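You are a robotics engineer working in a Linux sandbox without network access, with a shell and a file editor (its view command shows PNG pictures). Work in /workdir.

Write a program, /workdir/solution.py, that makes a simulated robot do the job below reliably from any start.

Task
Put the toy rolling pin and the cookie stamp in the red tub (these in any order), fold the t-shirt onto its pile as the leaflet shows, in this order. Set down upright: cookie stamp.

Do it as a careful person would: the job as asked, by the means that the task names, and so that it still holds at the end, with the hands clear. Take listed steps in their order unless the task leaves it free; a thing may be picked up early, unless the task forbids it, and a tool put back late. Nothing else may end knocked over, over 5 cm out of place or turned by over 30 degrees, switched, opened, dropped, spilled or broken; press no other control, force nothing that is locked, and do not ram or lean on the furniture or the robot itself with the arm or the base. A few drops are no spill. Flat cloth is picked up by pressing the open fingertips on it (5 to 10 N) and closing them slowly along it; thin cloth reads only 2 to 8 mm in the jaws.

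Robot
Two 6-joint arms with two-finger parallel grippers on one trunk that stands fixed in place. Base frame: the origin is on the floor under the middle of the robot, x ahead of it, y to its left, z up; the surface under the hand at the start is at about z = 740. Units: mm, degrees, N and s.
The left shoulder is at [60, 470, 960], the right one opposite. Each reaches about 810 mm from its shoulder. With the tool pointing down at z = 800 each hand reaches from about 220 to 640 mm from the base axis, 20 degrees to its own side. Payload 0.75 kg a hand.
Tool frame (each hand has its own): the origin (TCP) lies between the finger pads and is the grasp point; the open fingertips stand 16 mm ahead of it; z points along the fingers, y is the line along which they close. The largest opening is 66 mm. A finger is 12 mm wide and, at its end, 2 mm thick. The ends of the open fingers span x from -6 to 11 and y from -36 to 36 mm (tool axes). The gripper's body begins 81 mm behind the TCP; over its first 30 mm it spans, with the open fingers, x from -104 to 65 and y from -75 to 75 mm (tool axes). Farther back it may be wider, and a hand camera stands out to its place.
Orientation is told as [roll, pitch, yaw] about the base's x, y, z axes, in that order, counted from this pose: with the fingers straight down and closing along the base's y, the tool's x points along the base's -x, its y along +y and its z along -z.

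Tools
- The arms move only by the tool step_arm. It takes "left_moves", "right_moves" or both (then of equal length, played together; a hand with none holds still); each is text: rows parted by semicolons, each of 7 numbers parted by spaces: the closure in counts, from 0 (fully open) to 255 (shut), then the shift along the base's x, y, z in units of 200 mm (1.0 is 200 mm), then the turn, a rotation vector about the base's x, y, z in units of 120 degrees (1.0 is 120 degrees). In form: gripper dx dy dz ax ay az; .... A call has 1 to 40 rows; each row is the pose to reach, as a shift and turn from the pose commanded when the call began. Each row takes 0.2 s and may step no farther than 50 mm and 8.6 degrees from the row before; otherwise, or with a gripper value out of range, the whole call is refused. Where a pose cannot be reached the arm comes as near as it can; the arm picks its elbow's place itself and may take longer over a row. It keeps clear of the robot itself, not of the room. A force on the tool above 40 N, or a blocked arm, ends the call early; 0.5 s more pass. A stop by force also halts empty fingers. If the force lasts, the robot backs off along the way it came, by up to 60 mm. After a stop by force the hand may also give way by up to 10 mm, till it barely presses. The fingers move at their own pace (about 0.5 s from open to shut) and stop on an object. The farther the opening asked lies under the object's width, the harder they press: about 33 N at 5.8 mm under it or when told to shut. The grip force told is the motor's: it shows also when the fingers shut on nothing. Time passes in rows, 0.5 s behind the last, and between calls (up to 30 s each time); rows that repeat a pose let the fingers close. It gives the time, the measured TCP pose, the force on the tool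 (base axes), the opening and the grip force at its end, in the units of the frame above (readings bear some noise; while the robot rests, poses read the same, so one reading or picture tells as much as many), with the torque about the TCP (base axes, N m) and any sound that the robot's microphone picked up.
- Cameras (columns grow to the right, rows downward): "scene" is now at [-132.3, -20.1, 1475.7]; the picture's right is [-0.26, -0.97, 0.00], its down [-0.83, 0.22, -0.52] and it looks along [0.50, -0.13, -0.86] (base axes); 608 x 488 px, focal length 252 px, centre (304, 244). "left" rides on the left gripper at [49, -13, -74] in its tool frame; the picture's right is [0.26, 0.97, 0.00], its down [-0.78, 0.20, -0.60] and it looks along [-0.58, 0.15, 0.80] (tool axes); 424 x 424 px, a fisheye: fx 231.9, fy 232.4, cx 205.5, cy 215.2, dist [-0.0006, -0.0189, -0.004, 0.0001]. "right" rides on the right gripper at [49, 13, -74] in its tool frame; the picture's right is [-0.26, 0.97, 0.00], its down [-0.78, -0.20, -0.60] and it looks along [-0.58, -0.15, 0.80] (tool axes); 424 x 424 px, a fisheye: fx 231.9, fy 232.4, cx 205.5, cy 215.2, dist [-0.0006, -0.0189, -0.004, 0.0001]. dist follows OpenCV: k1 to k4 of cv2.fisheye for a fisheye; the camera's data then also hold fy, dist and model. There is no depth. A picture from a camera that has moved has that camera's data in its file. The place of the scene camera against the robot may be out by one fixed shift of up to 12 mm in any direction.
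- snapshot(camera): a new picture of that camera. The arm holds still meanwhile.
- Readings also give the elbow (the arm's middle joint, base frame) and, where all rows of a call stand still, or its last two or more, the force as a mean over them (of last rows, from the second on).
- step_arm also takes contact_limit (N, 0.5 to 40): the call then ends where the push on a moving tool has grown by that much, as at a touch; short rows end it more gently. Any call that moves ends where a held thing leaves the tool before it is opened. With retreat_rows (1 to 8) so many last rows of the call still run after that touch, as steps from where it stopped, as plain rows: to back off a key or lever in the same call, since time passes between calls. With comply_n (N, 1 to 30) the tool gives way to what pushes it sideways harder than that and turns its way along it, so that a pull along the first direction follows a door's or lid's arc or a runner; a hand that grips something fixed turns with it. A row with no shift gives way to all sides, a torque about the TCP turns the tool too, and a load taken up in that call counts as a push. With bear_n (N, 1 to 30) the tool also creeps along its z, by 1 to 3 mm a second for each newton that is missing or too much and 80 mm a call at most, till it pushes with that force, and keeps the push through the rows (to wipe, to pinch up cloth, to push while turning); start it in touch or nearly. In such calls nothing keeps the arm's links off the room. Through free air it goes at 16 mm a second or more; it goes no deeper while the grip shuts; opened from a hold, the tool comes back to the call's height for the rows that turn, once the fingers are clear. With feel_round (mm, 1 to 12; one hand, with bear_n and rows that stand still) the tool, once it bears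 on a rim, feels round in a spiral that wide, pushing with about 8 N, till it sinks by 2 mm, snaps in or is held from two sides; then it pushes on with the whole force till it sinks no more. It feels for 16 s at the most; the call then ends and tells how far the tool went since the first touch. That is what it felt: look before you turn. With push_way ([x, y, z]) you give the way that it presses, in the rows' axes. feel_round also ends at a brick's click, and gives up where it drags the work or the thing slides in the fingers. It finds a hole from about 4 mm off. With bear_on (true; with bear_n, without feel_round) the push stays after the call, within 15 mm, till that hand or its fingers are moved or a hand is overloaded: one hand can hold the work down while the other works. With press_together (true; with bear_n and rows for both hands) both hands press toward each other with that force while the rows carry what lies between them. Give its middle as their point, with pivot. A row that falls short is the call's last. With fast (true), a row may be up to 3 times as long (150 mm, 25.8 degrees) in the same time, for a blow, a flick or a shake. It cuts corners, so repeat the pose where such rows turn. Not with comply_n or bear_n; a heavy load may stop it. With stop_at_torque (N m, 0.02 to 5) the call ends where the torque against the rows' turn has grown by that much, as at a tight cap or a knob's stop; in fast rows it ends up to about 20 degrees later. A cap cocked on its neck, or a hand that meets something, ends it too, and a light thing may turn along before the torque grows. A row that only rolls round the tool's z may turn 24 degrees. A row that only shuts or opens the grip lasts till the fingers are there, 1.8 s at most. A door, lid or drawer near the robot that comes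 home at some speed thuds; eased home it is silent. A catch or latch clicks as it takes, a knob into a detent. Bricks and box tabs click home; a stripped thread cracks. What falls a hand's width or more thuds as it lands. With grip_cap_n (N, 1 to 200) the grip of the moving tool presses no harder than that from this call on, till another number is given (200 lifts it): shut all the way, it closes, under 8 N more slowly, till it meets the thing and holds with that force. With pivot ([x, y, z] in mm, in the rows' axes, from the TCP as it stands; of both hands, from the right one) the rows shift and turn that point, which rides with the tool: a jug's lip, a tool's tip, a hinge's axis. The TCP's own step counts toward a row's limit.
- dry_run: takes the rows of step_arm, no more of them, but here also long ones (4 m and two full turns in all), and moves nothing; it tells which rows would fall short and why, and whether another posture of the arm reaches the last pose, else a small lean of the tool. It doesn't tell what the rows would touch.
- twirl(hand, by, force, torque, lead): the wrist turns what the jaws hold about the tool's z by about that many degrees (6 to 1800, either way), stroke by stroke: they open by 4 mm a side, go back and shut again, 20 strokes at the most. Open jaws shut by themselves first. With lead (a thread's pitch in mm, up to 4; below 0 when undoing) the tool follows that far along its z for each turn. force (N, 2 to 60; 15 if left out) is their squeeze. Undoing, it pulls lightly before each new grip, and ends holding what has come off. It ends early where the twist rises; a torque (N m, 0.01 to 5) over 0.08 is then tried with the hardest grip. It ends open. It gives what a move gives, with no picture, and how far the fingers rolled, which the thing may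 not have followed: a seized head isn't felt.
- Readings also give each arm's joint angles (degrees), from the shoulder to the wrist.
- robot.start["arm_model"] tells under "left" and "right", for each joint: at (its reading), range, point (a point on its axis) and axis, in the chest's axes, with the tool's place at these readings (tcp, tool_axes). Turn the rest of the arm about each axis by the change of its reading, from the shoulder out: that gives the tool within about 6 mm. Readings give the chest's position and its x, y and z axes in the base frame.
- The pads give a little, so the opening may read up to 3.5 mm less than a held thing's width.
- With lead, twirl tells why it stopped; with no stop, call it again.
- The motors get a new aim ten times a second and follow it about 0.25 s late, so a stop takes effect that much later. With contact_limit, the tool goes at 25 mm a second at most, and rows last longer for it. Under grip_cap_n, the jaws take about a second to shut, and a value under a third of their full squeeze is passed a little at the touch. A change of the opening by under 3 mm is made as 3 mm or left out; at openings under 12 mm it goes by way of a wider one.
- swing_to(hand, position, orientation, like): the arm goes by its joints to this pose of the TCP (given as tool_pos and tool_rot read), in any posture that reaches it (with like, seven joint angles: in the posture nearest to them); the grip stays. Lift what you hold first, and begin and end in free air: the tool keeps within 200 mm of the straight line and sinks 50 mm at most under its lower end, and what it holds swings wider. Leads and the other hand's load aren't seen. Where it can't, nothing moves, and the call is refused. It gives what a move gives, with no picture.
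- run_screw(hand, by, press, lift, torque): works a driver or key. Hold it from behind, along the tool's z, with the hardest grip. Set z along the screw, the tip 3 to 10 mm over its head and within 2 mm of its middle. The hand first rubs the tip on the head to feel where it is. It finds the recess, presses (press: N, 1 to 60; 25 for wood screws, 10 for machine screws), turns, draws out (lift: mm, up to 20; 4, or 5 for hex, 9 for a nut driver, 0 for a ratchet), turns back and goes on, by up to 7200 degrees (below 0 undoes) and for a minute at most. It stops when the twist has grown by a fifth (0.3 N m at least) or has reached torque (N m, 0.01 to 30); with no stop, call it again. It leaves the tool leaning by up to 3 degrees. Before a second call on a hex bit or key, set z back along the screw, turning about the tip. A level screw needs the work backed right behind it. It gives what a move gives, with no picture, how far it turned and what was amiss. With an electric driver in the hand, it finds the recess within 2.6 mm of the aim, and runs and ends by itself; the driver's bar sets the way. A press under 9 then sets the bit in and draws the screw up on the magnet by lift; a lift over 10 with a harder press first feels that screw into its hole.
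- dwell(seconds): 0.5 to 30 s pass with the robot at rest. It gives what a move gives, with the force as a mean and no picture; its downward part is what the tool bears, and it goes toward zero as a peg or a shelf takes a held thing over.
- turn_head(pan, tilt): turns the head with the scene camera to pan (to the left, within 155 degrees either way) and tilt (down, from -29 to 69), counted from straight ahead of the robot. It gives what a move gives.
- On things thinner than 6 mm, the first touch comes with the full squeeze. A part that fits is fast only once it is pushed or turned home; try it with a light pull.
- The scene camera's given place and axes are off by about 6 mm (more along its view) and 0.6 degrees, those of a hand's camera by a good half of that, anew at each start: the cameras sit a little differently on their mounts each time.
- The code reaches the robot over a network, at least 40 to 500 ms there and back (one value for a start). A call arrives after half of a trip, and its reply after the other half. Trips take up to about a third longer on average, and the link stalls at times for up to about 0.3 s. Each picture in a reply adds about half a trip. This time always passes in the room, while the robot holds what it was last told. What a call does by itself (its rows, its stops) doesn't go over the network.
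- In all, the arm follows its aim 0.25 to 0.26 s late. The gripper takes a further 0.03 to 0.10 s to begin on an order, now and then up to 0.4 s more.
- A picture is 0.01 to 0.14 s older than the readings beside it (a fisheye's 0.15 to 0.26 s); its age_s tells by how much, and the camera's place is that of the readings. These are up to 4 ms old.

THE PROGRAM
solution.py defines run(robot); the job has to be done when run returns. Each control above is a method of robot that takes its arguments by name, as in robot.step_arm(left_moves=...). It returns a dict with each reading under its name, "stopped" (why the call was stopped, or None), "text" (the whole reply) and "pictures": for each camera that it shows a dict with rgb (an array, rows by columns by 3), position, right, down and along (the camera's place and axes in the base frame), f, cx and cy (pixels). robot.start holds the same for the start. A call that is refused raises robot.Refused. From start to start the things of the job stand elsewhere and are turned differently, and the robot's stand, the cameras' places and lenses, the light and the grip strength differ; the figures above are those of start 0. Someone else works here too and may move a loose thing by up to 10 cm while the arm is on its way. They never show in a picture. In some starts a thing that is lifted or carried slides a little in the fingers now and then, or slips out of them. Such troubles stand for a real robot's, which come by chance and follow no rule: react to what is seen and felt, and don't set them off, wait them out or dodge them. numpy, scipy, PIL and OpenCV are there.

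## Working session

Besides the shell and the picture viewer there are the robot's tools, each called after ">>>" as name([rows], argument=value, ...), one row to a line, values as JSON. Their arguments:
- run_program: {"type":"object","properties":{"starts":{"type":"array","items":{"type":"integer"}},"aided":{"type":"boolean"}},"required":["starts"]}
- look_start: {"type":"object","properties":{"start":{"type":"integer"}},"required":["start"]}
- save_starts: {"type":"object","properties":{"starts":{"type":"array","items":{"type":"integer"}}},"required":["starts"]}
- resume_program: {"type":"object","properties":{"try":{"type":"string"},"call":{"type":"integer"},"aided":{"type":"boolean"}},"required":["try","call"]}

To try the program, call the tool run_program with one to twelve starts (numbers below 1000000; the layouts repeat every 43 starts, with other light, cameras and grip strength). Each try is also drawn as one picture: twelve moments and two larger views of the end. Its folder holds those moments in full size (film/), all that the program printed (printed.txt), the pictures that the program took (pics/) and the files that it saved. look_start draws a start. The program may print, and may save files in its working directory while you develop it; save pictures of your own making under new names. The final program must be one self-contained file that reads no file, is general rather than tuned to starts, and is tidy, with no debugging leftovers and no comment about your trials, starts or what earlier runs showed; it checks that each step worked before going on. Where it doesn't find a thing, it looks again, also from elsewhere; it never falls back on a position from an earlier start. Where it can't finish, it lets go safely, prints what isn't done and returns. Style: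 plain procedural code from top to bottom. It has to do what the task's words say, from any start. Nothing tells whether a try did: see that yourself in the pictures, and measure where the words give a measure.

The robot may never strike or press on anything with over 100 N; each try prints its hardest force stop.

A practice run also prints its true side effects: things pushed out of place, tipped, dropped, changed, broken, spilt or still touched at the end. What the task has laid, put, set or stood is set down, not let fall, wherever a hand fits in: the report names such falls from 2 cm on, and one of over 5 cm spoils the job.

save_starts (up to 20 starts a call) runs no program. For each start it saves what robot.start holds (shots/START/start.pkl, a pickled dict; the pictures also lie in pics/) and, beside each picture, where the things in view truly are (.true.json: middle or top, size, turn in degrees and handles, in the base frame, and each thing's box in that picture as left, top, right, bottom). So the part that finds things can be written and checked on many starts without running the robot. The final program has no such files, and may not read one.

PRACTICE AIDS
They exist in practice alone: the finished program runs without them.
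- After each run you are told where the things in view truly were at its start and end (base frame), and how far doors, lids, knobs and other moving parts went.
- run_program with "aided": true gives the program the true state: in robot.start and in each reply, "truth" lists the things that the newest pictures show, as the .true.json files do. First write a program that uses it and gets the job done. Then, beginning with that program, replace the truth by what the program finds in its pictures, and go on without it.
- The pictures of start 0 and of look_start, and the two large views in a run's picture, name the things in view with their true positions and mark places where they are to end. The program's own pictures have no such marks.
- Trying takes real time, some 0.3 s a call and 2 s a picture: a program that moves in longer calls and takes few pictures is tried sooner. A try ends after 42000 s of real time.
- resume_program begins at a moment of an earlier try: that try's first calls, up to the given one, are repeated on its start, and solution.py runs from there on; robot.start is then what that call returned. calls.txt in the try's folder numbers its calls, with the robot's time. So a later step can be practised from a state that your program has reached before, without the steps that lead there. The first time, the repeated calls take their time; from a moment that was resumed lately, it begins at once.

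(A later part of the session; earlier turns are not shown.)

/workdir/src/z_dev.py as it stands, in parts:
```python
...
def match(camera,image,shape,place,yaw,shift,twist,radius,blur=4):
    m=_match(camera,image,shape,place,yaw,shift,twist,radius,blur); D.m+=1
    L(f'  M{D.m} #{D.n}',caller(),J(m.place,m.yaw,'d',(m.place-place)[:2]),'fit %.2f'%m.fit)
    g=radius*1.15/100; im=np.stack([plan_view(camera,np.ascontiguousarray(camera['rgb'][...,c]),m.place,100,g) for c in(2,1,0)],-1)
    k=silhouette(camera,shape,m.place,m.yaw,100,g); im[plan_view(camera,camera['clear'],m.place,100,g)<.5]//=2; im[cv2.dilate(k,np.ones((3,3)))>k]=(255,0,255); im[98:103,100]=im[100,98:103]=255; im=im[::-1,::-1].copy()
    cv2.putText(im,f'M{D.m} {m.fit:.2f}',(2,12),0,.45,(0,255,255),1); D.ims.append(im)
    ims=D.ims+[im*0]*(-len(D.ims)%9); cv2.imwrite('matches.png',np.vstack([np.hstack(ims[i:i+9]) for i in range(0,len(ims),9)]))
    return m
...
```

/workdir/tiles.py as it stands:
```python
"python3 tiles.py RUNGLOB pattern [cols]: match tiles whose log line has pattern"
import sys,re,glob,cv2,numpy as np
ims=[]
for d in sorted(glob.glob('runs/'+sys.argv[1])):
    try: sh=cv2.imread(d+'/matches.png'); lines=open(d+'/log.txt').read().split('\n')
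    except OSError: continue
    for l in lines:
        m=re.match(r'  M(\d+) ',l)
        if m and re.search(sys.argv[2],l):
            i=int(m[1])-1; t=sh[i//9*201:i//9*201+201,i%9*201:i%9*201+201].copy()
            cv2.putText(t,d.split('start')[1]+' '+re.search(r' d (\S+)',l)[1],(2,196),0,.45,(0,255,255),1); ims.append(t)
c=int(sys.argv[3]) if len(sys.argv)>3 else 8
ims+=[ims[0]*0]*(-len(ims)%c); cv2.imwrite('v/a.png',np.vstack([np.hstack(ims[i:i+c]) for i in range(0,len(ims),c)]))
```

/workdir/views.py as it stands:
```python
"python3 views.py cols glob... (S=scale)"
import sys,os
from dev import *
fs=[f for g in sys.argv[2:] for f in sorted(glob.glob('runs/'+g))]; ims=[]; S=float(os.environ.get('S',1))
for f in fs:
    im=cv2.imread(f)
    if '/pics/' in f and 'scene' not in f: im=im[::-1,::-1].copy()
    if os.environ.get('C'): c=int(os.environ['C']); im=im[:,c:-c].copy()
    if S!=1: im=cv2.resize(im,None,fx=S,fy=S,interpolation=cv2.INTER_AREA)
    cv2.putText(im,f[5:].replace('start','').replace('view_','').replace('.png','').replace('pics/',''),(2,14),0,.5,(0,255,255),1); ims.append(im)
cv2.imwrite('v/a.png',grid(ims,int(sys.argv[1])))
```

View /workdir/v/a.png

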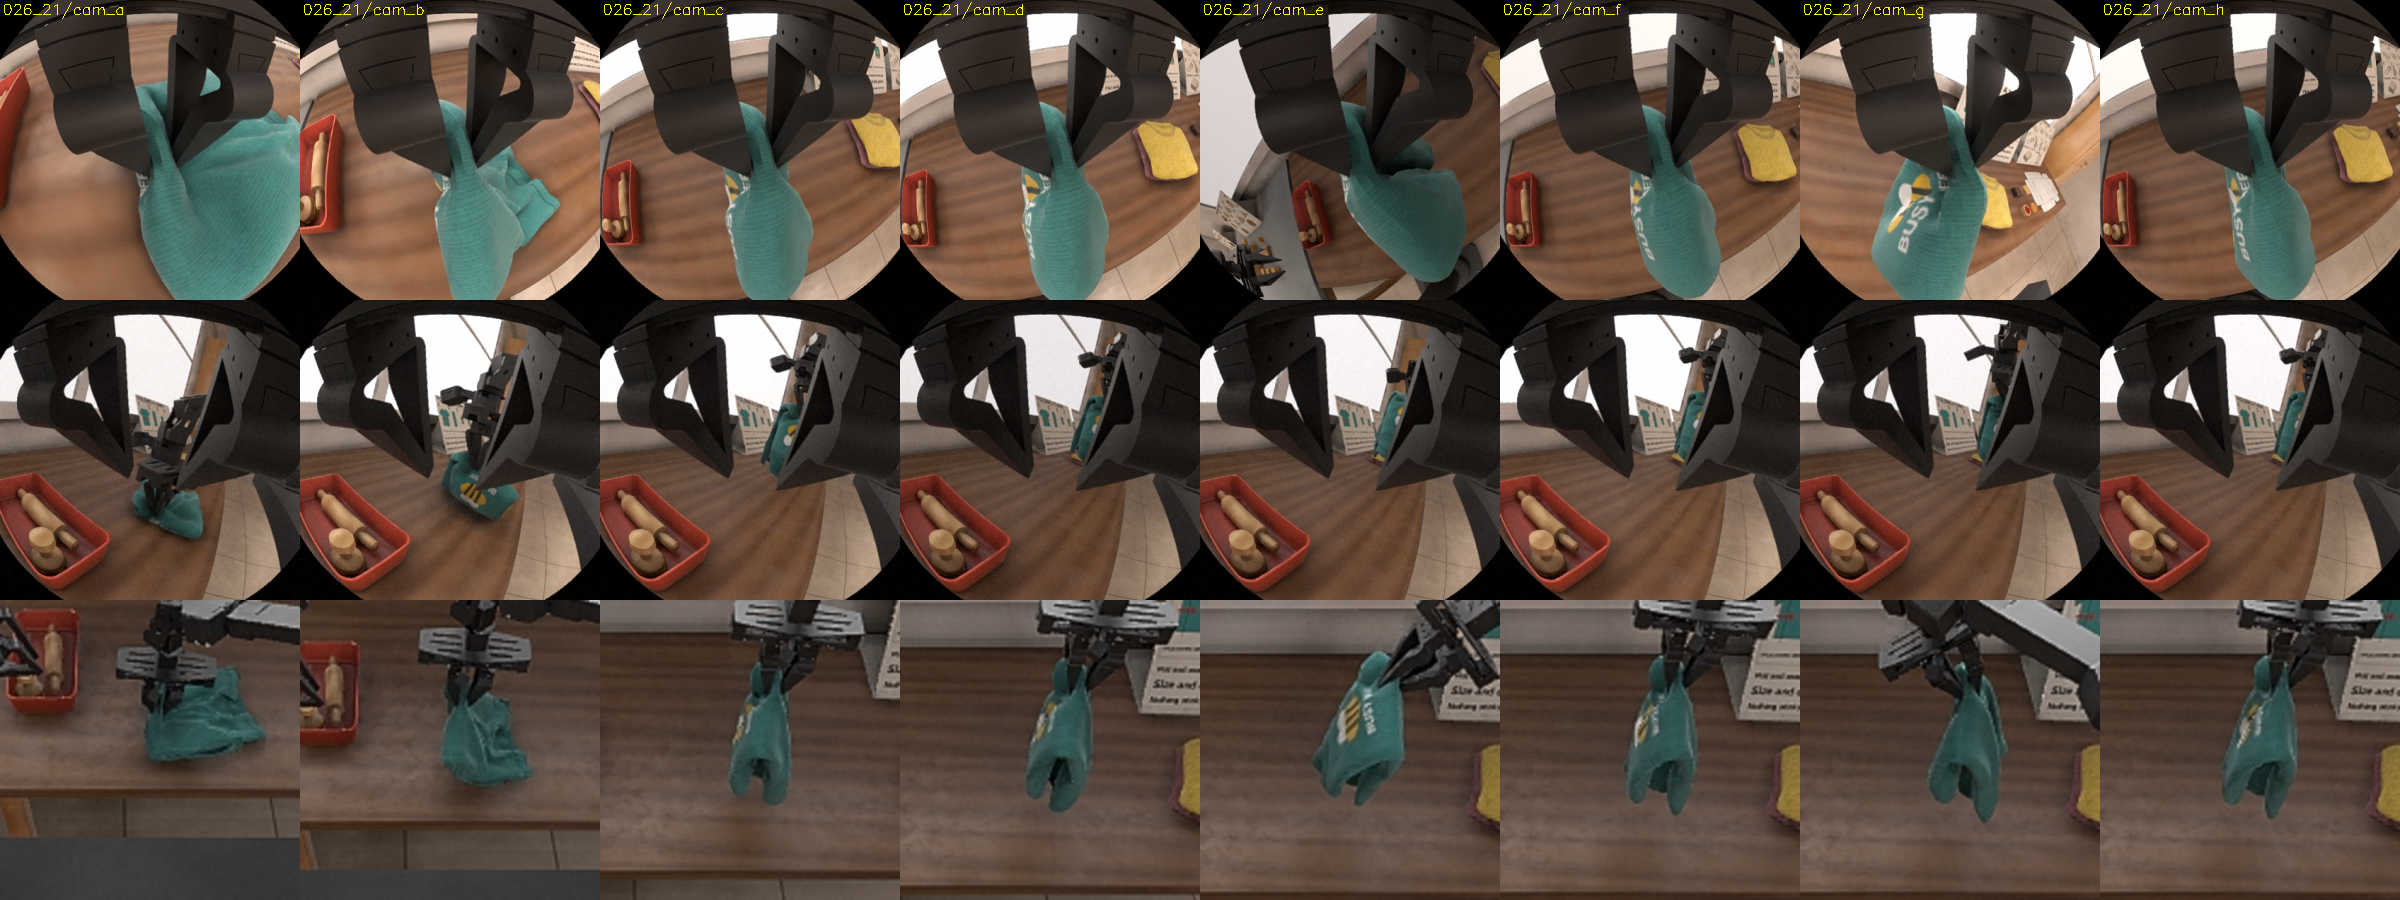

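```bash
cd /workdir; python3 views.py 4 '025_start0/view_1.png' '025_start11/view_1.png' '025_start13/view_1.png' '025_start19/view_1.png' '025_start0/view_3.png' '025_start11/view_3.png' '025_start13/view_3.png' '025_start19/view_3.png'; for s in 0 11 13 19; do grep -E "^  T [13]|JOB|N half" runs/025_start$s/log.txt; done; grep -E "turn_down|fold_in|carry|let_go" runs/025_start11/log.txt | head -24 | cut -c1-170
```

```text
JOB P.update(H=1,w4=30,in4=10); upto(4)
  T 1 55 top 769 cor [[275,-23,753],[271,-198,742],[640,-189,757],[640,-23,743]] own [[274,-72,742],[276,-152,742],[572,-95,741],[577,-154,746]] nec [651,-117,742]
  N half -1 186 396 [443,-22,745] [443,-208,745]
  T 3 69 top 782 cor [[322,-185,749],[486,-185,749],[486,0,762],[324,25,757]] own [[325,-2,742],[326,-153,742],[359,-136,752],[330,-45,747]] nec [332,-96,742]
JOB P.update(H=1); upto(4)
  T 1 55 top 763 cor [[319,-38,751],[318,-210,742],[707,-175,745],[680,-33,745]] own [[317,-88,746],[314,-153,742],[602,-55,741],[627,-166,751]] nec [692,-128,742]
  N half 0 166 399 [476,-35,745] [476,-201,745]
  T 3 69 top 781 cor [[361,-192,752],[542,-177,758],[534,-20,756],[362,-2,748]] own [[369,-35,742],[362,-164,741],[418,-87,762],[380,-81,749]] nec [392,-130,745]
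JOB P.update(H=1,rev=235,w4=40,in4=12); upto(4)
  T 1 58 top 763 cor [[275,-24,751],[271,-190,753],[665,-167,746],[639,-24,746]] own [[276,-72,742],[274,-133,742],[565,-56,741],[584,-155,754]] nec [650,-118,742]
  N half -1 164 383 [440,-26,745] [440,-191,745]
  T 3 72 top 782 cor [[294,-176,757],[465,-176,754],[489,-14,758],[332,16,748]] own [[327,-15,742],[311,-129,761],[299,-92,752],[329,-64,752]] nec [324,-54,742]
JOB P.update(H=1,rev=195,w4=66,in4=24); upto(4)
  T 1 55 top 764 cor [[281,-17,745],[276,-189,748],[665,-168,746],[641,-32,743]] own [[279,-61,742],[272,-134,742],[544,-79,741],[578,-155,746]] nec [652,-124,742]
  N half -1 157 388 [449,-25,745] [449,-183,745]
  T 3 69 top 783 cor [[297,-212,751],[482,-172,762],[482,-18,757],[318,13,742]] own [[310,-18,742],[304,-203,748],[340,-91,748],[352,-109,745]] nec [377,-115,741]
#42 64 [294] pinch<turn_down_first_side l [321,-61,735,-1,0,0] e [2,-5,7] F [-4,10,7] w 4.9 q [64,68,0,33,0,78,62] 
#43 65 [350] carry<turn_down_first_side l [280,-61,756,-1,10,-23] e [0,1,0] F [4,-8,-4] w 4.8 q [67,43,0,85,1,28,65] 
  M22 #44 flat_shirt<turn_down_first_side [599,-200,743] -1 d [0,10] fit 0.85
#48 74 [564] pinch<turn_down_first_side r [599,-45,739,21,34,13] e [6,3,6] F [-11,-10,4] w 3.4 q [42,65,0,47,-22,36,36] 
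#49 78 [672] carry<turn_down_first_side l [331,-73,1077,-4,11,-26] e [2,1,2] F [1,0,-4] w 4.8 q [62,36,0,34,2,82,59] 
#49 78 [672] carry<turn_down_first_side r [653,-73,1077,18,45,30] e [4,1,9] F [-2,0,-1] w 3.2 q [34,46,0,28,0,53,16] 
#50 84 [807] carry<turn_down_first_side l [331,-48,760,-4,9,-23] e [-1,-2,-3] F [4,-8,-4] w 4.4 q [61,45,0,80,8,31,51] 
#50 84 [807] carry<turn_down_first_side r [653,-48,760,18,34,24] e [-2,-2,-5] F [3,3,2] w 3.2 q [36,68,0,41,0,30,18] 
#51 86 [838] let_go<turn_down_first_side l [313,8,875,-4,9,-23] e [-2,-1,1] F [4,-7,-2] w 25.5 q [60,23,0,95,8,38,50] 
#51 86 [838] let_go<turn_down_first_side r [621,-51,875,18,34,24] e [3,3,-3] F [12,9,0] w 26.4 q [37,51,0,52,-2,36,20] 
#62 105 [960] pinch<fold_in_half l [496,-56,742,-86,3,-38] e [6,-1,9] F [-8,8,4] w 6.8 q [43,67,0,42,35,46,-63] 
#62 105 [960] pinch<fold_in_half r [500,-184,741,90,0,28] e [8,4,4] F [-4,-1,4] w 5.1 q [23,45,0,85,38,44,-93] 
#63 110 [1111] carry<fold_in_half l [334,-32,954,-86,3,-38] e [3,0,6] F [5,-6,1] w 6.6 q [54,22,0,84,27,44,-47] 
#63 110 [1111] carry<fold_in_half r [339,-160,953,90,0,28] e [6,3,4] F [7,4,0] w 5.1 q [37,3,0,108,27,55,-67] 
#64 114 [1242] carry<fold_in_half l [524,-31,765,-86,3,-38] e [-1,0,0] F [-10,8,2] w 6.6 q [39,66,0,41,35,50,-64] 
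#64 114 [1242] carry<fold_in_half r [529,-159,764,90,0,28] e [0,2,0] F [-9,-4,1] w 5.1 q [24,48,0,76,34,50,-86] 
#65 116 [1288] let_go<fold_in_half l [517,-1,880,-86,3,-38] e [2,0,-3] F [10,-8,-1] w 29.6 q [37,50,0,52,33,56,-62] 
#65 116 [1288] let_go<fold_in_half r [515,-181,879,90,0,28] e [1,-1,-2] F [9,4,-2] w 30.1 q [22,33,0,79,30,60,-81] 
#80 142 [1564] carry<turn_over_onto_pile r [369,-110,990,94,0,0] e [4,2,-2] F [-6,-8,-4] w 5.4 q [49,24,0,67,0,89,-45] 
#81 146 [1678] carry<turn_over_onto_pile r [586,-563,1022,97,3,-1] e [-1,-1,-1] F [-14,3,-7] w 5.4 q [-10,37,0,38,0,101,-106] 
#83 151 [1817] carry<turn_over_onto_pile r [381,-588,795,97,3,-1] e [2,0,2] F [3,0,3] w 5.6 q [-20,14,0,124,1,39,-118] 
#84 153 [1893] let_go<turn_over_onto_pile r [332,-576,910,97,3,-1] e [0,0,-1] F [7,-2,-2] w 29.6 q [-22,-9,0,127,1,58,-119] 
```

View /workdir/v/a.png

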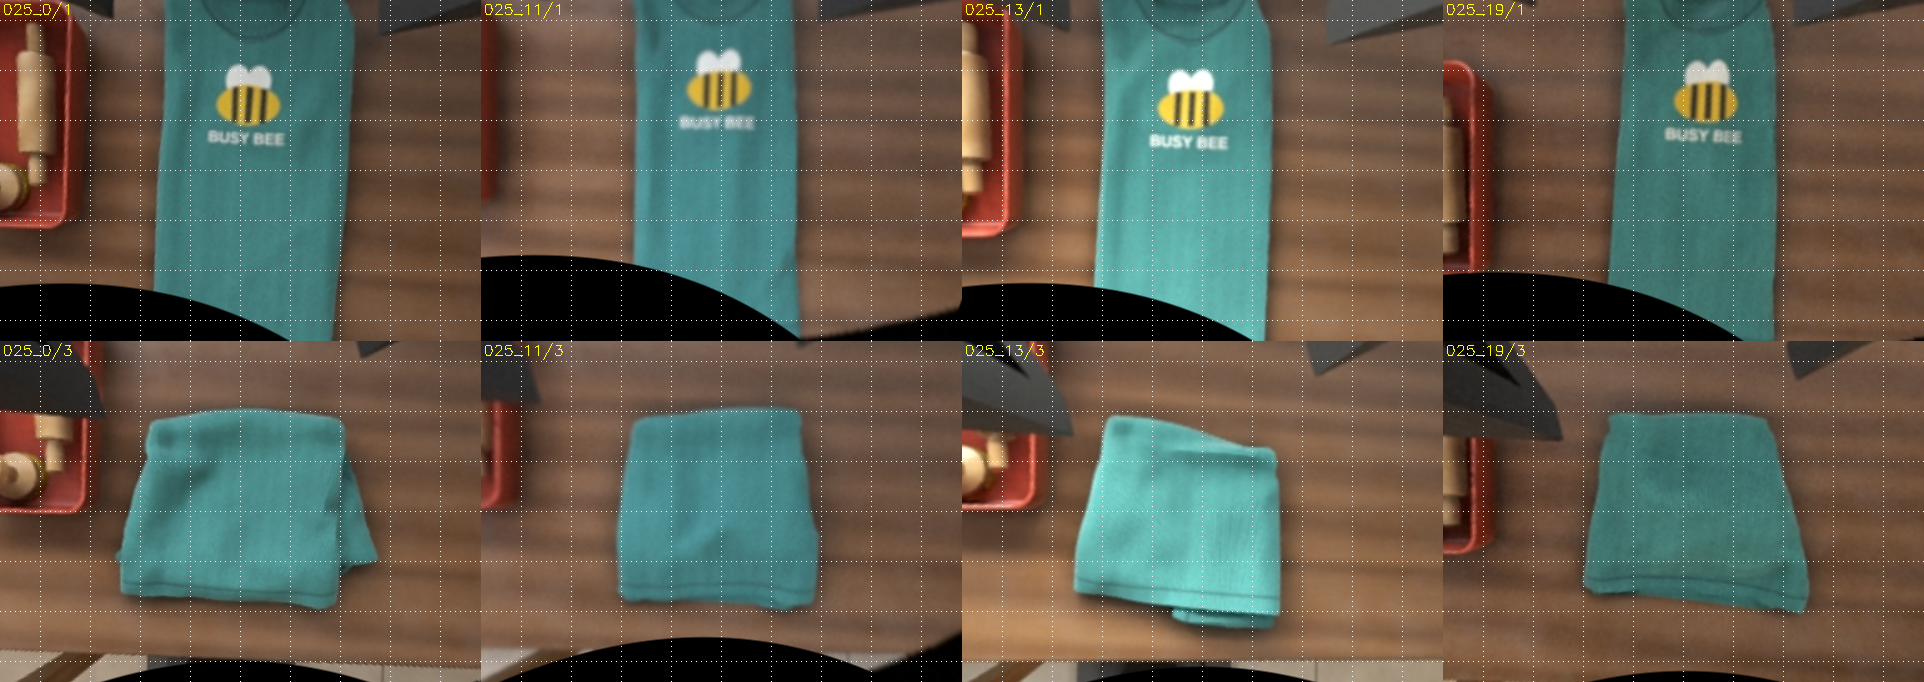

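```bash
cd /workdir; for r in 024 025; do for d in runs/${r}_start*; do echo -n "${d#runs/} "; grep -E "^  M.*(set_in_tub|look_in_tub)" $d/log.txt | head -9 | awk '{printf "%s%s:%s ", substr($4,1,1), $8, $10}'; echo; done; done; grep -m14 -E "set_in_tub|!>" runs/025_start9/log.txt | cut -c1-200; for s in 0 11 13 19; do grep "pinch<fold_in" runs/025_start$s/log.txt | awk '{printf "%s ",$12}'; echo; done
```

```text
024_start0 [fit: [fit: [fit: [fit: [fit: [fit: [fit: [fit: [fit: 
024_start1 [fit: [fit: [fit: [fit: [fit: [fit: [fit: [fit: [fit: 
024_start10 [fit: [fit: [fit: [fit: [fit: [fit: [fit: [fit: [fit: 
024_start11 [fit: [fit: [fit: [fit: [fit: [fit: [fit: 
024_start13 [fit: [fit: [fit: [fit: [fit: [fit: [fit: [fit: [fit: 
024_start15 [fit: [fit: [fit: [fit: [fit: [fit: [fit: [fit: [fit: 
024_start16 [fit: [fit: [fit: [fit: [fit: [fit: [fit: [fit: [fit: 
024_start19 [fit: [fit: [fit: [fit: [fit: [fit: [fit: [fit: [fit: 
024_start21 [fit: [fit: [fit: [fit: [fit: [fit: [fit: [fit: [fit: 
024_start26 [fit: [fit: [fit: [fit: [fit: [fit: [fit: [fit: [fit: 
024_start3 [fit: [fit: [fit: [fit: [fit: [fit: [fit: [fit: [fit: 
024_start9 [fit: [fit: [fit: [fit: [fit: [fit: [fit: [fit: [fit: 
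025_start0 [fit: [fit: [fit: [fit: [fit: [fit: [fit: [fit: [fit: 
025_start1 [fit: [fit: [fit: [fit: [fit: [fit: [fit: [fit: [fit: 
025_start10 [fit: [fit: [fit: [fit: [fit: [fit: [fit: [fit: [fit: 
025_start11 [fit: [fit: [fit: [fit: [fit: [fit: [fit: [fit: [fit: 
025_start13 [fit: [fit: [fit: [fit: [fit: [fit: [fit: [fit: [fit: 
025_start15 [fit: [fit: [fit: [fit: [fit: [fit: [fit: [fit: [fit: 
025_start16 [fit: [fit: [fit: [fit: [fit: [fit: [fit: [fit: [fit: 
025_start19 [fit: [fit: [fit: [fit: [fit: [fit: [fit: [fit: [fit: 
025_start21 [fit: [fit: [fit: [fit: [fit: [fit: [fit: [fit: [fit: 
025_start26 [fit: [fit: [fit: [fit: [fit: [fit: [fit: [fit: [fit: 
025_start3 [fit: [fit: [fit: [fit: [fit: [fit: [fit: [fit: [fit: 
025_start9 [fit: [fit: [fit: [fit: [fit: [fit: [fit: 
#8 13 [17] set_in_tub<put_toys_in_tub l [394,285,830,-29,0,0] e [5,-2,3] F [6,-4,-3] w 27.7 q [29,17,0,109,0,53,0] 
  M4 #9 set_in_tub<put_toys_in_tub [451,266,785] -2 d [-9,-2] fit 0.83
#10 16 [21] set_in_tub<put_toys_in_tub l [392,283,788,-29,11,-6] e [6,-5,22] F [-2,1,5] w 26.9 q [30,13,0,124,0,27,1] !! stopped in row 5 (left hand): the force on the tool passed its limit at 44 N (t
#11 17 [23] set_in_tub<put_toys_in_tub l [397,278,835,-29,14,-7] e [1,-2,1] F [-1,1,-4] w 40.2 q [30,10,0,123,-1,32,1] 
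4.5 6.7 
6.8 5.1 
6.4 4.4 
5.5 4.0 
```

```bash
cd /workdir; python3 - <<'EOF'
import re,glob
for r in ('024','025'):
  for d in sorted(glob.glob(f'runs/{r}_start*')):
    o=[]
    for l in open(d+'/log.txt'):
        m=re.match(r'  M\d+ #\d+ (set_in_tub|look_in_tub|search<find_tub)\S* \[(-?\d+),(-?\d+),(\d+)\] (-?\d+) d \S+ fit (\S+)',l)
        if m and m[4]=='785': o.append(f"{m[1][2]}{m[2]},{m[3]},{m[5]}:{m[6][-3:]}")
    print(d[5:].replace('start',''),' '.join(o[:6]))
EOF
grep -E "^#(8|10) " -A2 runs/025_start9/log.txt | cut -c1-400; python3 tiles.py '025_start[19]' 'set_in_tub' 8
```

```text
024_0 a505,125,0:.91 t508,98,-3:.42 t510,85,-13:.44 t505,103,-5:.80 o506,109,1:.77 a505,125,1:.92
024_1 a454,258,1:.86 t460,254,-1:.70 o462,260,-1:.93 a454,258,1:.86 o462,260,-1:.92 a454,258,1:.86
024_10 a514,150,-1:.91 t505,162,0:.82 o507,163,-1:.92 a514,150,-1:.91 t512,158,0:.63 o502,164,-3:.91
024_11 a556,160,0:.84 t555,169,1:.67 o552,162,1:.85 a554,161,0:.81 o556,164,1:.83 a556,161,0:.83
024_13 a499,111,-1:.85 t496,122,1:.75 o490,109,-1:.90 a498,111,-1:.85 t494,116,2:.49 t494,116,2:.49
024_15 a498,218,1:.91 t502,210,3:.57 t502,210,3:.57 o504,204,1:.94 a498,218,0:.92 t503,202,0:.69
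024_16 a468,165,0:.91 t454,158,2:.69 o454,154,1:.94 a468,166,0:.92 t453,154,1:.71 o453,148,2:.95
024_19 a455,166,0:.91 t448,173,6:.74 o453,170,3:.90 a455,166,1:.92 t454,168,4:.53 t454,168,4:.53
024_21 a574,103,-1:.91 t554,106,-5:.79 o562,114,-3:.90 a574,103,-1:.91 t559,106,-3:.46 t559,106,-3:.46
024_26 a504,214,0:.94 t515,190,-9:.57 t516,168,17:.57 t513,208,5:.70 t510,207,2:.63 o514,208,1:.92
024_3 a549,160,0:.87 t563,149,-7:.51 t563,149,-7:.51 o558,156,-1:.94 a549,160,0:.88 t558,154,-2:.69
024_9 a460,268,1:.91 t450,256,-6:.60 t450,256,-6:.60 o459,260,-2:.87 a460,271,-1:.89 t451,252,-3:.65
025_0 a505,125,0:.91 t504,111,-1:.54 t504,111,-1:.54 o505,109,-1:.77 a505,125,0:.91 t502,110,-3:.66
025_1 a454,258,1:.86 t460,254,-1:.72 o462,258,-1:.92 a454,258,1:.86 o462,261,-1:.75 a453,256,1:.68
025_10 a514,150,-1:.91 t509,164,-1:.91 o507,165,-1:.92 a513,152,-1:.91 t512,164,-1:.80 o502,166,-3:.93
025_11 a555,160,0:.83 t555,166,-1:.89 o553,160,1:.85 a556,161,0:.82 t556,161,1:.70 o550,161,1:.87
025_13 a499,111,-1:.85 t498,122,1:.92 o490,107,-1:.91 a499,111,-1:.86 t494,110,-2:.76 o486,101,1:.90
025_15 a498,218,1:.91 t502,209,1:.65 o506,202,1:.93 a500,217,0:.92 t509,202,1:.75 o506,200,1:.87
025_16 a468,165,0:.90 t453,154,1:.72 o453,152,1:.94 a466,165,1:.90 t452,152,0:.84 o453,142,2:.94
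025_19 a455,166,0:.91 t453,172,3:.86 o453,170,3:.91 a455,166,1:.92 t451,163,1:.79 o453,170,3:.91
025_21 a574,103,-1:.91 t558,110,-3:.85 o563,112,-3:.89 a574,101,-1:.91 t558,109,-4:.71 o561,115,-3:.89
025_26 a504,214,0:.94 t510,208,2:.58 t510,208,2:.58 o515,208,1:.92 a504,214,0:.94 t515,206,1:.76
025_3 a549,160,0:.87 t558,157,-2:.74 o558,156,-1:.94 a548,160,0:.87 t563,158,0:.76 o558,154,-3:.93
025_9 a460,268,1:.91 t451,266,-2:.83 o462,258,-2:.90 a465,268,1:.90 o462,259,-2:.90 a465,268,1:.89
#8 13 [17] set_in_tub<put_toys_in_tub l [394,285,830,-29,0,0] e [5,-2,3] F [6,-4,-3] w 27.7 q [29,17,0,109,0,53,0] 
  M4 #9 set_in_tub<put_toys_in_tub [451,266,785] -2 d [-9,-2] fit 0.83
#10 16 [21] set_in_tub<put_toys_in_tub l [392,283,788,-29,11,-6] e [6,-5,22] F [-2,1,5] w 26.9 q [30,13,0,124,0,27,1] !! stopped in row 5 (left hand): the force on the tool passed its limit at 44 N (the readings are from after the stop); the commanded pose is now the measured one
#11 17 [23] set_in_tub<put_toys_in_tub l [397,278,835,-29,14,-7] e [1,-2,1] F [-1,1,-4] w 40.2 q [30,10,0,123,-1,32,1] 
#12 18 [25] look_in_tub<put_toys_in_tub l [420,267,890,1,0,0] e [0,1,-2] F [-6,4,-1] w 65.9 q [29,16,0,99,0,64,30] 
```

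View /workdir/v/a.png

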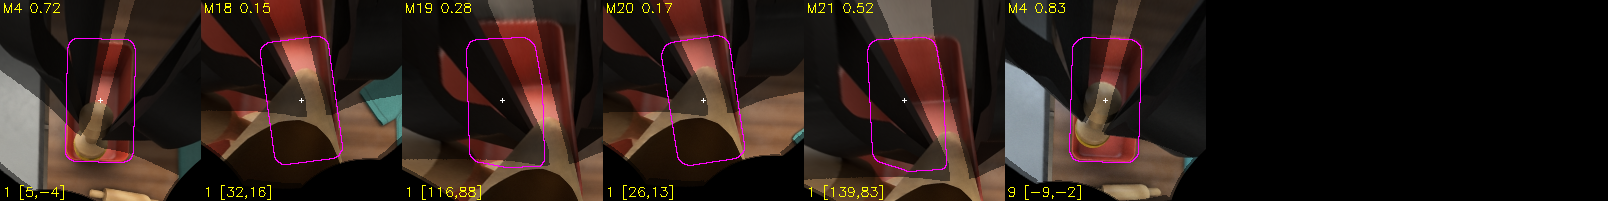

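```bash
cd /workdir; for s in 15 26; do grep -E "^  M.*(set_in_tub|look_in_tub)" runs/025_start$s/log.txt | tail -n +5 | cut -c1-110 | head -8; done; python3 tiles.py '025_start[12][56]' 'look_in_tub' 12; cat ed.py fk.py k1.txt fake.py | head -90
```

```text
  M11 #23 set_in_tub<put_toys_in_tub [509,202,785] 1 d [9,-15] fit 0.75
  M12 #23 set_in_tub<put_toys_in_tub [464,198,834] 5 d [-42,-4] fit 0.64
  M13 #28 look_in_tub<put_toys_in_tub [506,200,785] 1 d [6,-16] fit 0.87
  M14 #28 look_in_tub<put_toys_in_tub [436,221,775] 1 d [-3,4] fit 0.84
  M15 #28 look_in_tub<put_toys_in_tub [562,186,760] 2 d [50,1] fit 0.83
  M18 #37 look_in_tub<put_toys_in_tub [510,191,785] -1 d [6,-24] fit 0.86
  M19 #37 look_in_tub<put_toys_in_tub [441,215,775] -1 d [-3,5] fit 0.83
  M20 #37 look_in_tub<put_toys_in_tub [561,186,760] 3 d [46,10] fit 0.85
  M8 #14 look_in_tub<put_toys_in_tub [480,230,760] -12 d [-41,36] fit 0.24
  M12 #23 set_in_tub<put_toys_in_tub [515,206,785] 1 d [11,-8] fit 0.76
  M13 #23 set_in_tub<put_toys_in_tub [471,196,834] 5 d [-38,-2] fit 0.62
  M14 #28 look_in_tub<put_toys_in_tub [517,205,785] 0 d [14,-9] fit 0.80
  M15 #28 look_in_tub<put_toys_in_tub [449,230,775] 0 d [-2,7] fit 0.79
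  M16 #28 look_in_tub<put_toys_in_tub [568,200,760] 1 d [44,10] fit 0.77
  M19 #37 look_in_tub<put_toys_in_tub [519,206,785] 1 d [10,-5] fit 0.87
  M20 #37 look_in_tub<put_toys_in_tub [450,230,775] 1 d [-3,7] fit 0.81
def sub(p,*pairs):
    p='/workdir/src/'+p; s=open(p).read()
    for a,b in zip(pairs[::2],pairs[1::2]):
        assert s.count(a)==1,(a,s.count(a)); s=s.replace(a,b)
    open(p,'w').write(s)
def between(p,a,b,new):
    p='/workdir/src/'+p; s=open(p).read(); i=s.index(a); j=s.index(b,i) if b else len(s)
    open(p,'w').write(s[:i]+new+s[j:])
"kinematic check of cloth moves on synthetic outlines"
import sys,os; sys.path.insert(0,'/workdir'); from fake import Fake
import solution as m; from solution import *
os.makedirs('/tmp/fk',exist_ok=True); os.chdir('/tmp/fk')
def rect(x0,x1,y0,y1):
    c=np.array([(x0,y0),(x1,y0),(x1,y1),(x0,y1),(x0,y0)],float); p=np.vstack([np.linspace(a,b,int(np.linalg.norm(b-a)/1.5)) for a,b in zip(c,c[1:])]); return np.c_[p,np.full(len(p),745)]
m.hover=lambda g,o: move({h:[p+np.r_[z*UP,0,0,0,0] for z in(80,40)] for h,p in g.items()})
m.side_view=lambda t:0
for n in sys.argv[2:]:
    open('log.txt','w').close(); begin(Logged(Fake(int(n)))); T={t['name']:t for t in state.reply['truth']}
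    exec(open('/workdir/'+sys.argv[1]).read()); print('==',n); os.system("grep -E '%s' log.txt | cut -c1-150"%os.environ.get('G','!'))
P['H']=1; tub=find_tub(); s=find_flat_shirt(); front=s.point(0,0)[0]; s0=s
def fs(*a):
    r=SimpleNamespace(place=at(a[2],CLOTH),yaw=a[3],outline=s0.outline); r.point=lambda u,v:r.place+(u-a[1][0])*unit(r.yaw)+(v-a[1][1])*unit(r.yaw+90); return r
keep=m.flat_shirt; m.flat_shirt=fs
fold=s.point(22,86); sh=np.array([-np.clip(fold[0]-292,0,31),-62-fold[1],0])
if sh[1]>15: s=fs(0,(200,0),s.point(200,0)+sh,s.yaw-0.1*sh[1])
turn_down_first_side(s,0,front); park(*HANDS); x=max(front-20,290)-20
m.shirt_outline=lambda:rect(x,x+400,-210,-35); fold_in_half(front); park(*HANDS)
P['H']=0; y=tub.place[1]-125; m.shirt_outline=lambda:rect(315,490,y-395,y); L('! L'); ts=m.trace_shirt; m.trace_shirt=lambda *a:None; fold_hem_up(tub); m.flat_shirt=keep; m.trace_shirt=ts
"kinematic stand-in for the robot, to catch errors before a real try"
import sys,json,pickle,os,numpy as np,importlib.util
from scipy.spatial.transform import Rotation as Rot
class Fake:
    class Refused(Exception): pass
    def __init__(s,n):
        s.start=pickle.load(open(f'/workdir/shots/{n}/start.pkl','rb')); s.start['truth']=json.load(open(f'/workdir/shots/{n}/pics/000_scene.true.json'))['things']; s.r=dict(s.start); s.r['text']=''
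    def step_arm(s,left_moves=None,right_moves=None,**k):
        s.r=dict(s.r)
        for h,m in(('left',left_moves),('right',right_moves)):
            if not m: continue
            a=np.array([[float(x) for x in r.split()] for r in m.split(';')]); assert len(a)<=40
            b=np.vstack([np.zeros(7),a]); assert np.linalg.norm(np.diff(b[:,1:4],axis=0),axis=1).max()<=.25
            R=Rot.from_rotvec(b[:,4:]*120,degrees=True); assert np.degrees((R[1:]*R[:-1].inv()).magnitude()).max()<=8.6,np.degrees((R[1:]*R[:-1].inv()).magnitude())
            s.r[h+'_tool_pos']=(np.array(s.r[h+'_tool_pos'])+a[-1,1:4]*200).tolist(); s.r[h+'_tool_rot']=(R[-1]*Rot.from_euler('xyz',s.r[h+'_tool_rot'],degrees=True)).as_euler('xyz',degrees=True).tolist(); s.r[h+'_gripper_width']=max(3,66*(1-a[-1,0]/255))
        s.r['time_s']+=.6+.2*len(a); return s.r
    def snapshot(s,camera): return s.start
if __name__=='__main__':
    sp=importlib.util.spec_from_file_location('sol','/workdir/solution.py'); m=importlib.util.module_from_spec(sp); sp.loader.exec_module(m)
    os.makedirs('/tmp/fk',exist_ok=True); os.chdir('/tmp/fk')
    for n in sys.argv[1:]:
        open('log.txt','w').close(); m.run(Fake(int(n))); print(n); os.system("grep -E '!' log.txt | head -%s; tail -2 log.txt | head -1 | cut -c1-30"%os.environ.get('N',5))
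```

View /workdir/v/a.png

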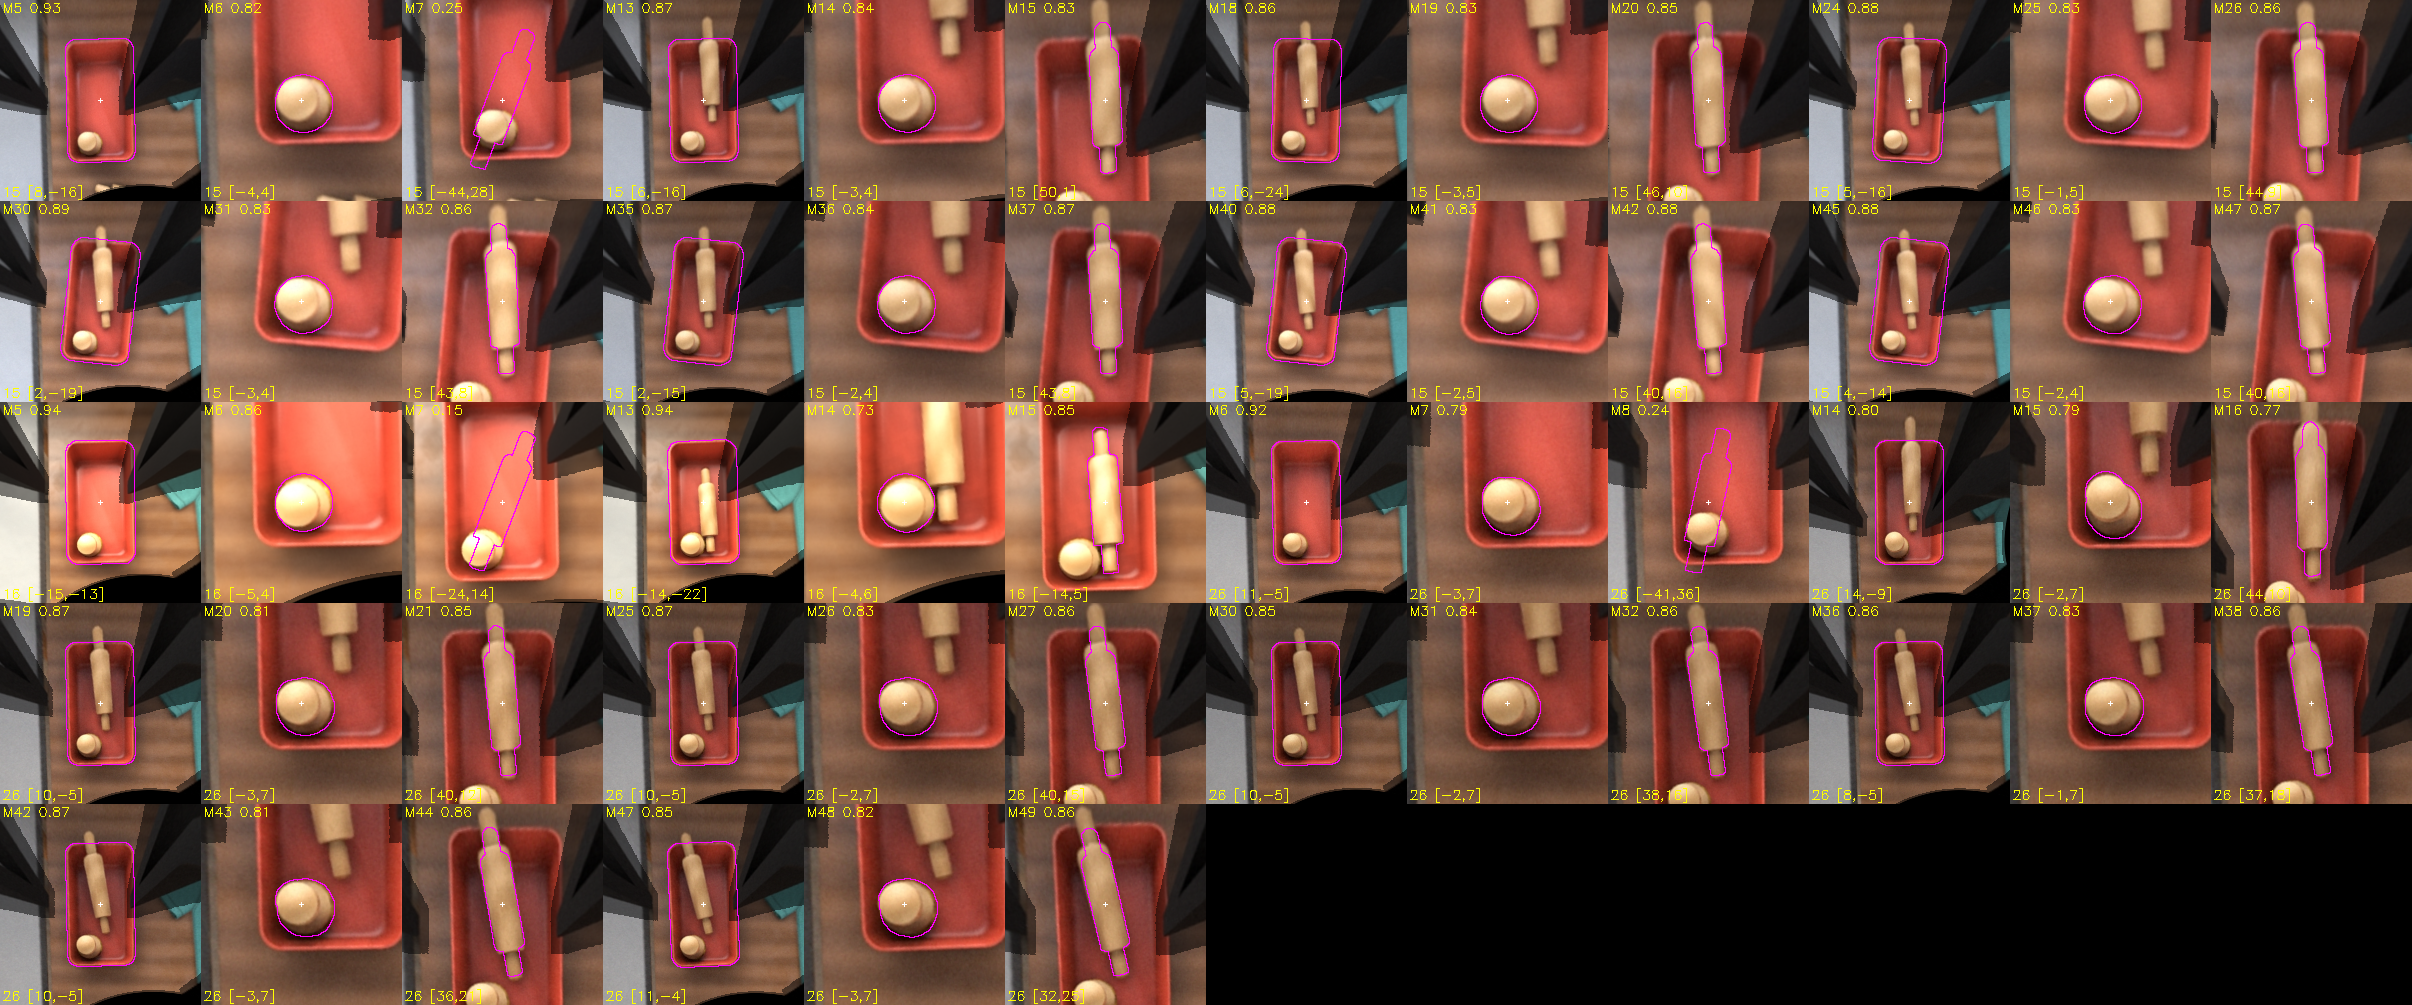

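```bash
cd /workdir; grep -A9 "M15 #28" runs/025_start15/log.txt | cut -c1-170;  grep -A9 "M16 #28" runs/025_start26/log.txt | cut -c1-170; grep -h -E "close_on" runs/02[45]_start*/log.txt | awk '{print $12}' | sort -n | tr '\n' ' '
```

```text
  M15 #28 look_in_tub<put_toys_in_tub [562,186,760] 2 d [50,1] fit 0.83
#29 50 [70] park<search l [300,440,980,0,0,0] e [-1,1,-1] F [6,-2,1] w 66.1 q [7,-21,0,124,0,77,7] 
  M16 #30 search<find_tub [504,215,785] 0 d [4,65] fit 0.85
#31 54 [74] pick<put_toys_in_tub l [547,186,801,2,10,0] e [-4,0,0] F [1,-1,3] w 44.6 q [33,46,0,67,-7,60,38] 
  M17 #32 pick<put_toys_in_tub [562,188,760] 6 d [0,2] fit 0.72
#33 56 [77] pick<put_toys_in_tub l [569,189,751,6,13,1] e [1,1,1] F [0,-1,3] w 44.5 q [32,53,0,63,-10,55,43] 
#34 58 [81] close_on<pick l [569,189,751,6,13,1] e [0,2,-3] F [0,0,6] w 25.4 q [32,53,0,63,-10,55,43] 
#35 60 [84] pick<put_toys_in_tub l [569,189,831,6,13,1] e [4,1,0] F [-2,1,-4] w 45.4 q [32,46,0,60,-9,64,42] 
#36 61 [85] look_in_tub<put_toys_in_tub l [464,215,890,0,0,0] e [0,0,0] F [8,-4,-1] w 66.1 q [32,27,0,81,0,72,32] 
  M18 #37 look_in_tub<put_toys_in_tub [510,191,785] -1 d [6,-24] fit 0.86
  M16 #28 look_in_tub<put_toys_in_tub [568,200,760] 1 d [44,10] fit 0.77
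#29 47 [65] park<search l [300,440,980,0,0,0] e [1,-2,0] F [6,-1,2] w 65.6 q [8,-20,0,123,-1,78,8] 
  M17 #30 search<find_tub [509,212,785] 0 d [9,62] fit 0.88
#31 51 [69] pick<put_toys_in_tub l [553,199,801,1,10,0] e [-4,2,-1] F [2,-1,2] w 44.8 q [31,45,0,67,-6,60,34] 
  M18 #32 pick<put_toys_in_tub [562,200,760] 7 d [-6,0] fit 0.74
#33 53 [71] pick<put_toys_in_tub l [569,201,751,7,13,2] e [-1,0,-1] F [0,1,3] w 44.8 q [31,52,0,64,-9,55,42] 
#34 54 [74] close_on<pick l [569,201,751,7,13,2] e [-2,1,-4] F [-5,3,3] w 25.2 q [31,53,0,64,-10,56,42] 
#35 56 [76] pick<put_toys_in_tub l [569,201,831,7,13,2] e [2,-2,0] F [-1,1,-3] w 45.2 q [31,46,0,61,-9,64,41] 
#36 58 [77] look_in_tub<put_toys_in_tub l [469,212,890,0,0,0] e [3,1,0] F [9,-5,-1] w 66.0 q [32,30,0,76,0,74,32] 
  M19 #37 look_in_tub<put_toys_in_tub [519,206,785] 1 d [10,-5] fit 0.87
24.0 24.7 24.7 24.7 24.8 24.8 24.8 24.8 25.0 25.2 25.2 25.4 25.6 26.2 26.6 26.9 27.1 27.1 27.2 27.2 27.2 27.2 27.3 27.4 27.5 27.5 27.6 27.6 27.7 27.7 27.7 27.7 27.8 27.8 28.0 28.1 28.3 29.0 29.4 29.5 30.1 30.1 30.1 30.4 30.4 30.4 30.4 30.4 30.4 30.5 30.5 30.5 30.5 30.6 30.6 30.6 30.7 30.7 30.7 30.7 30.7 30.7 30.8 
```

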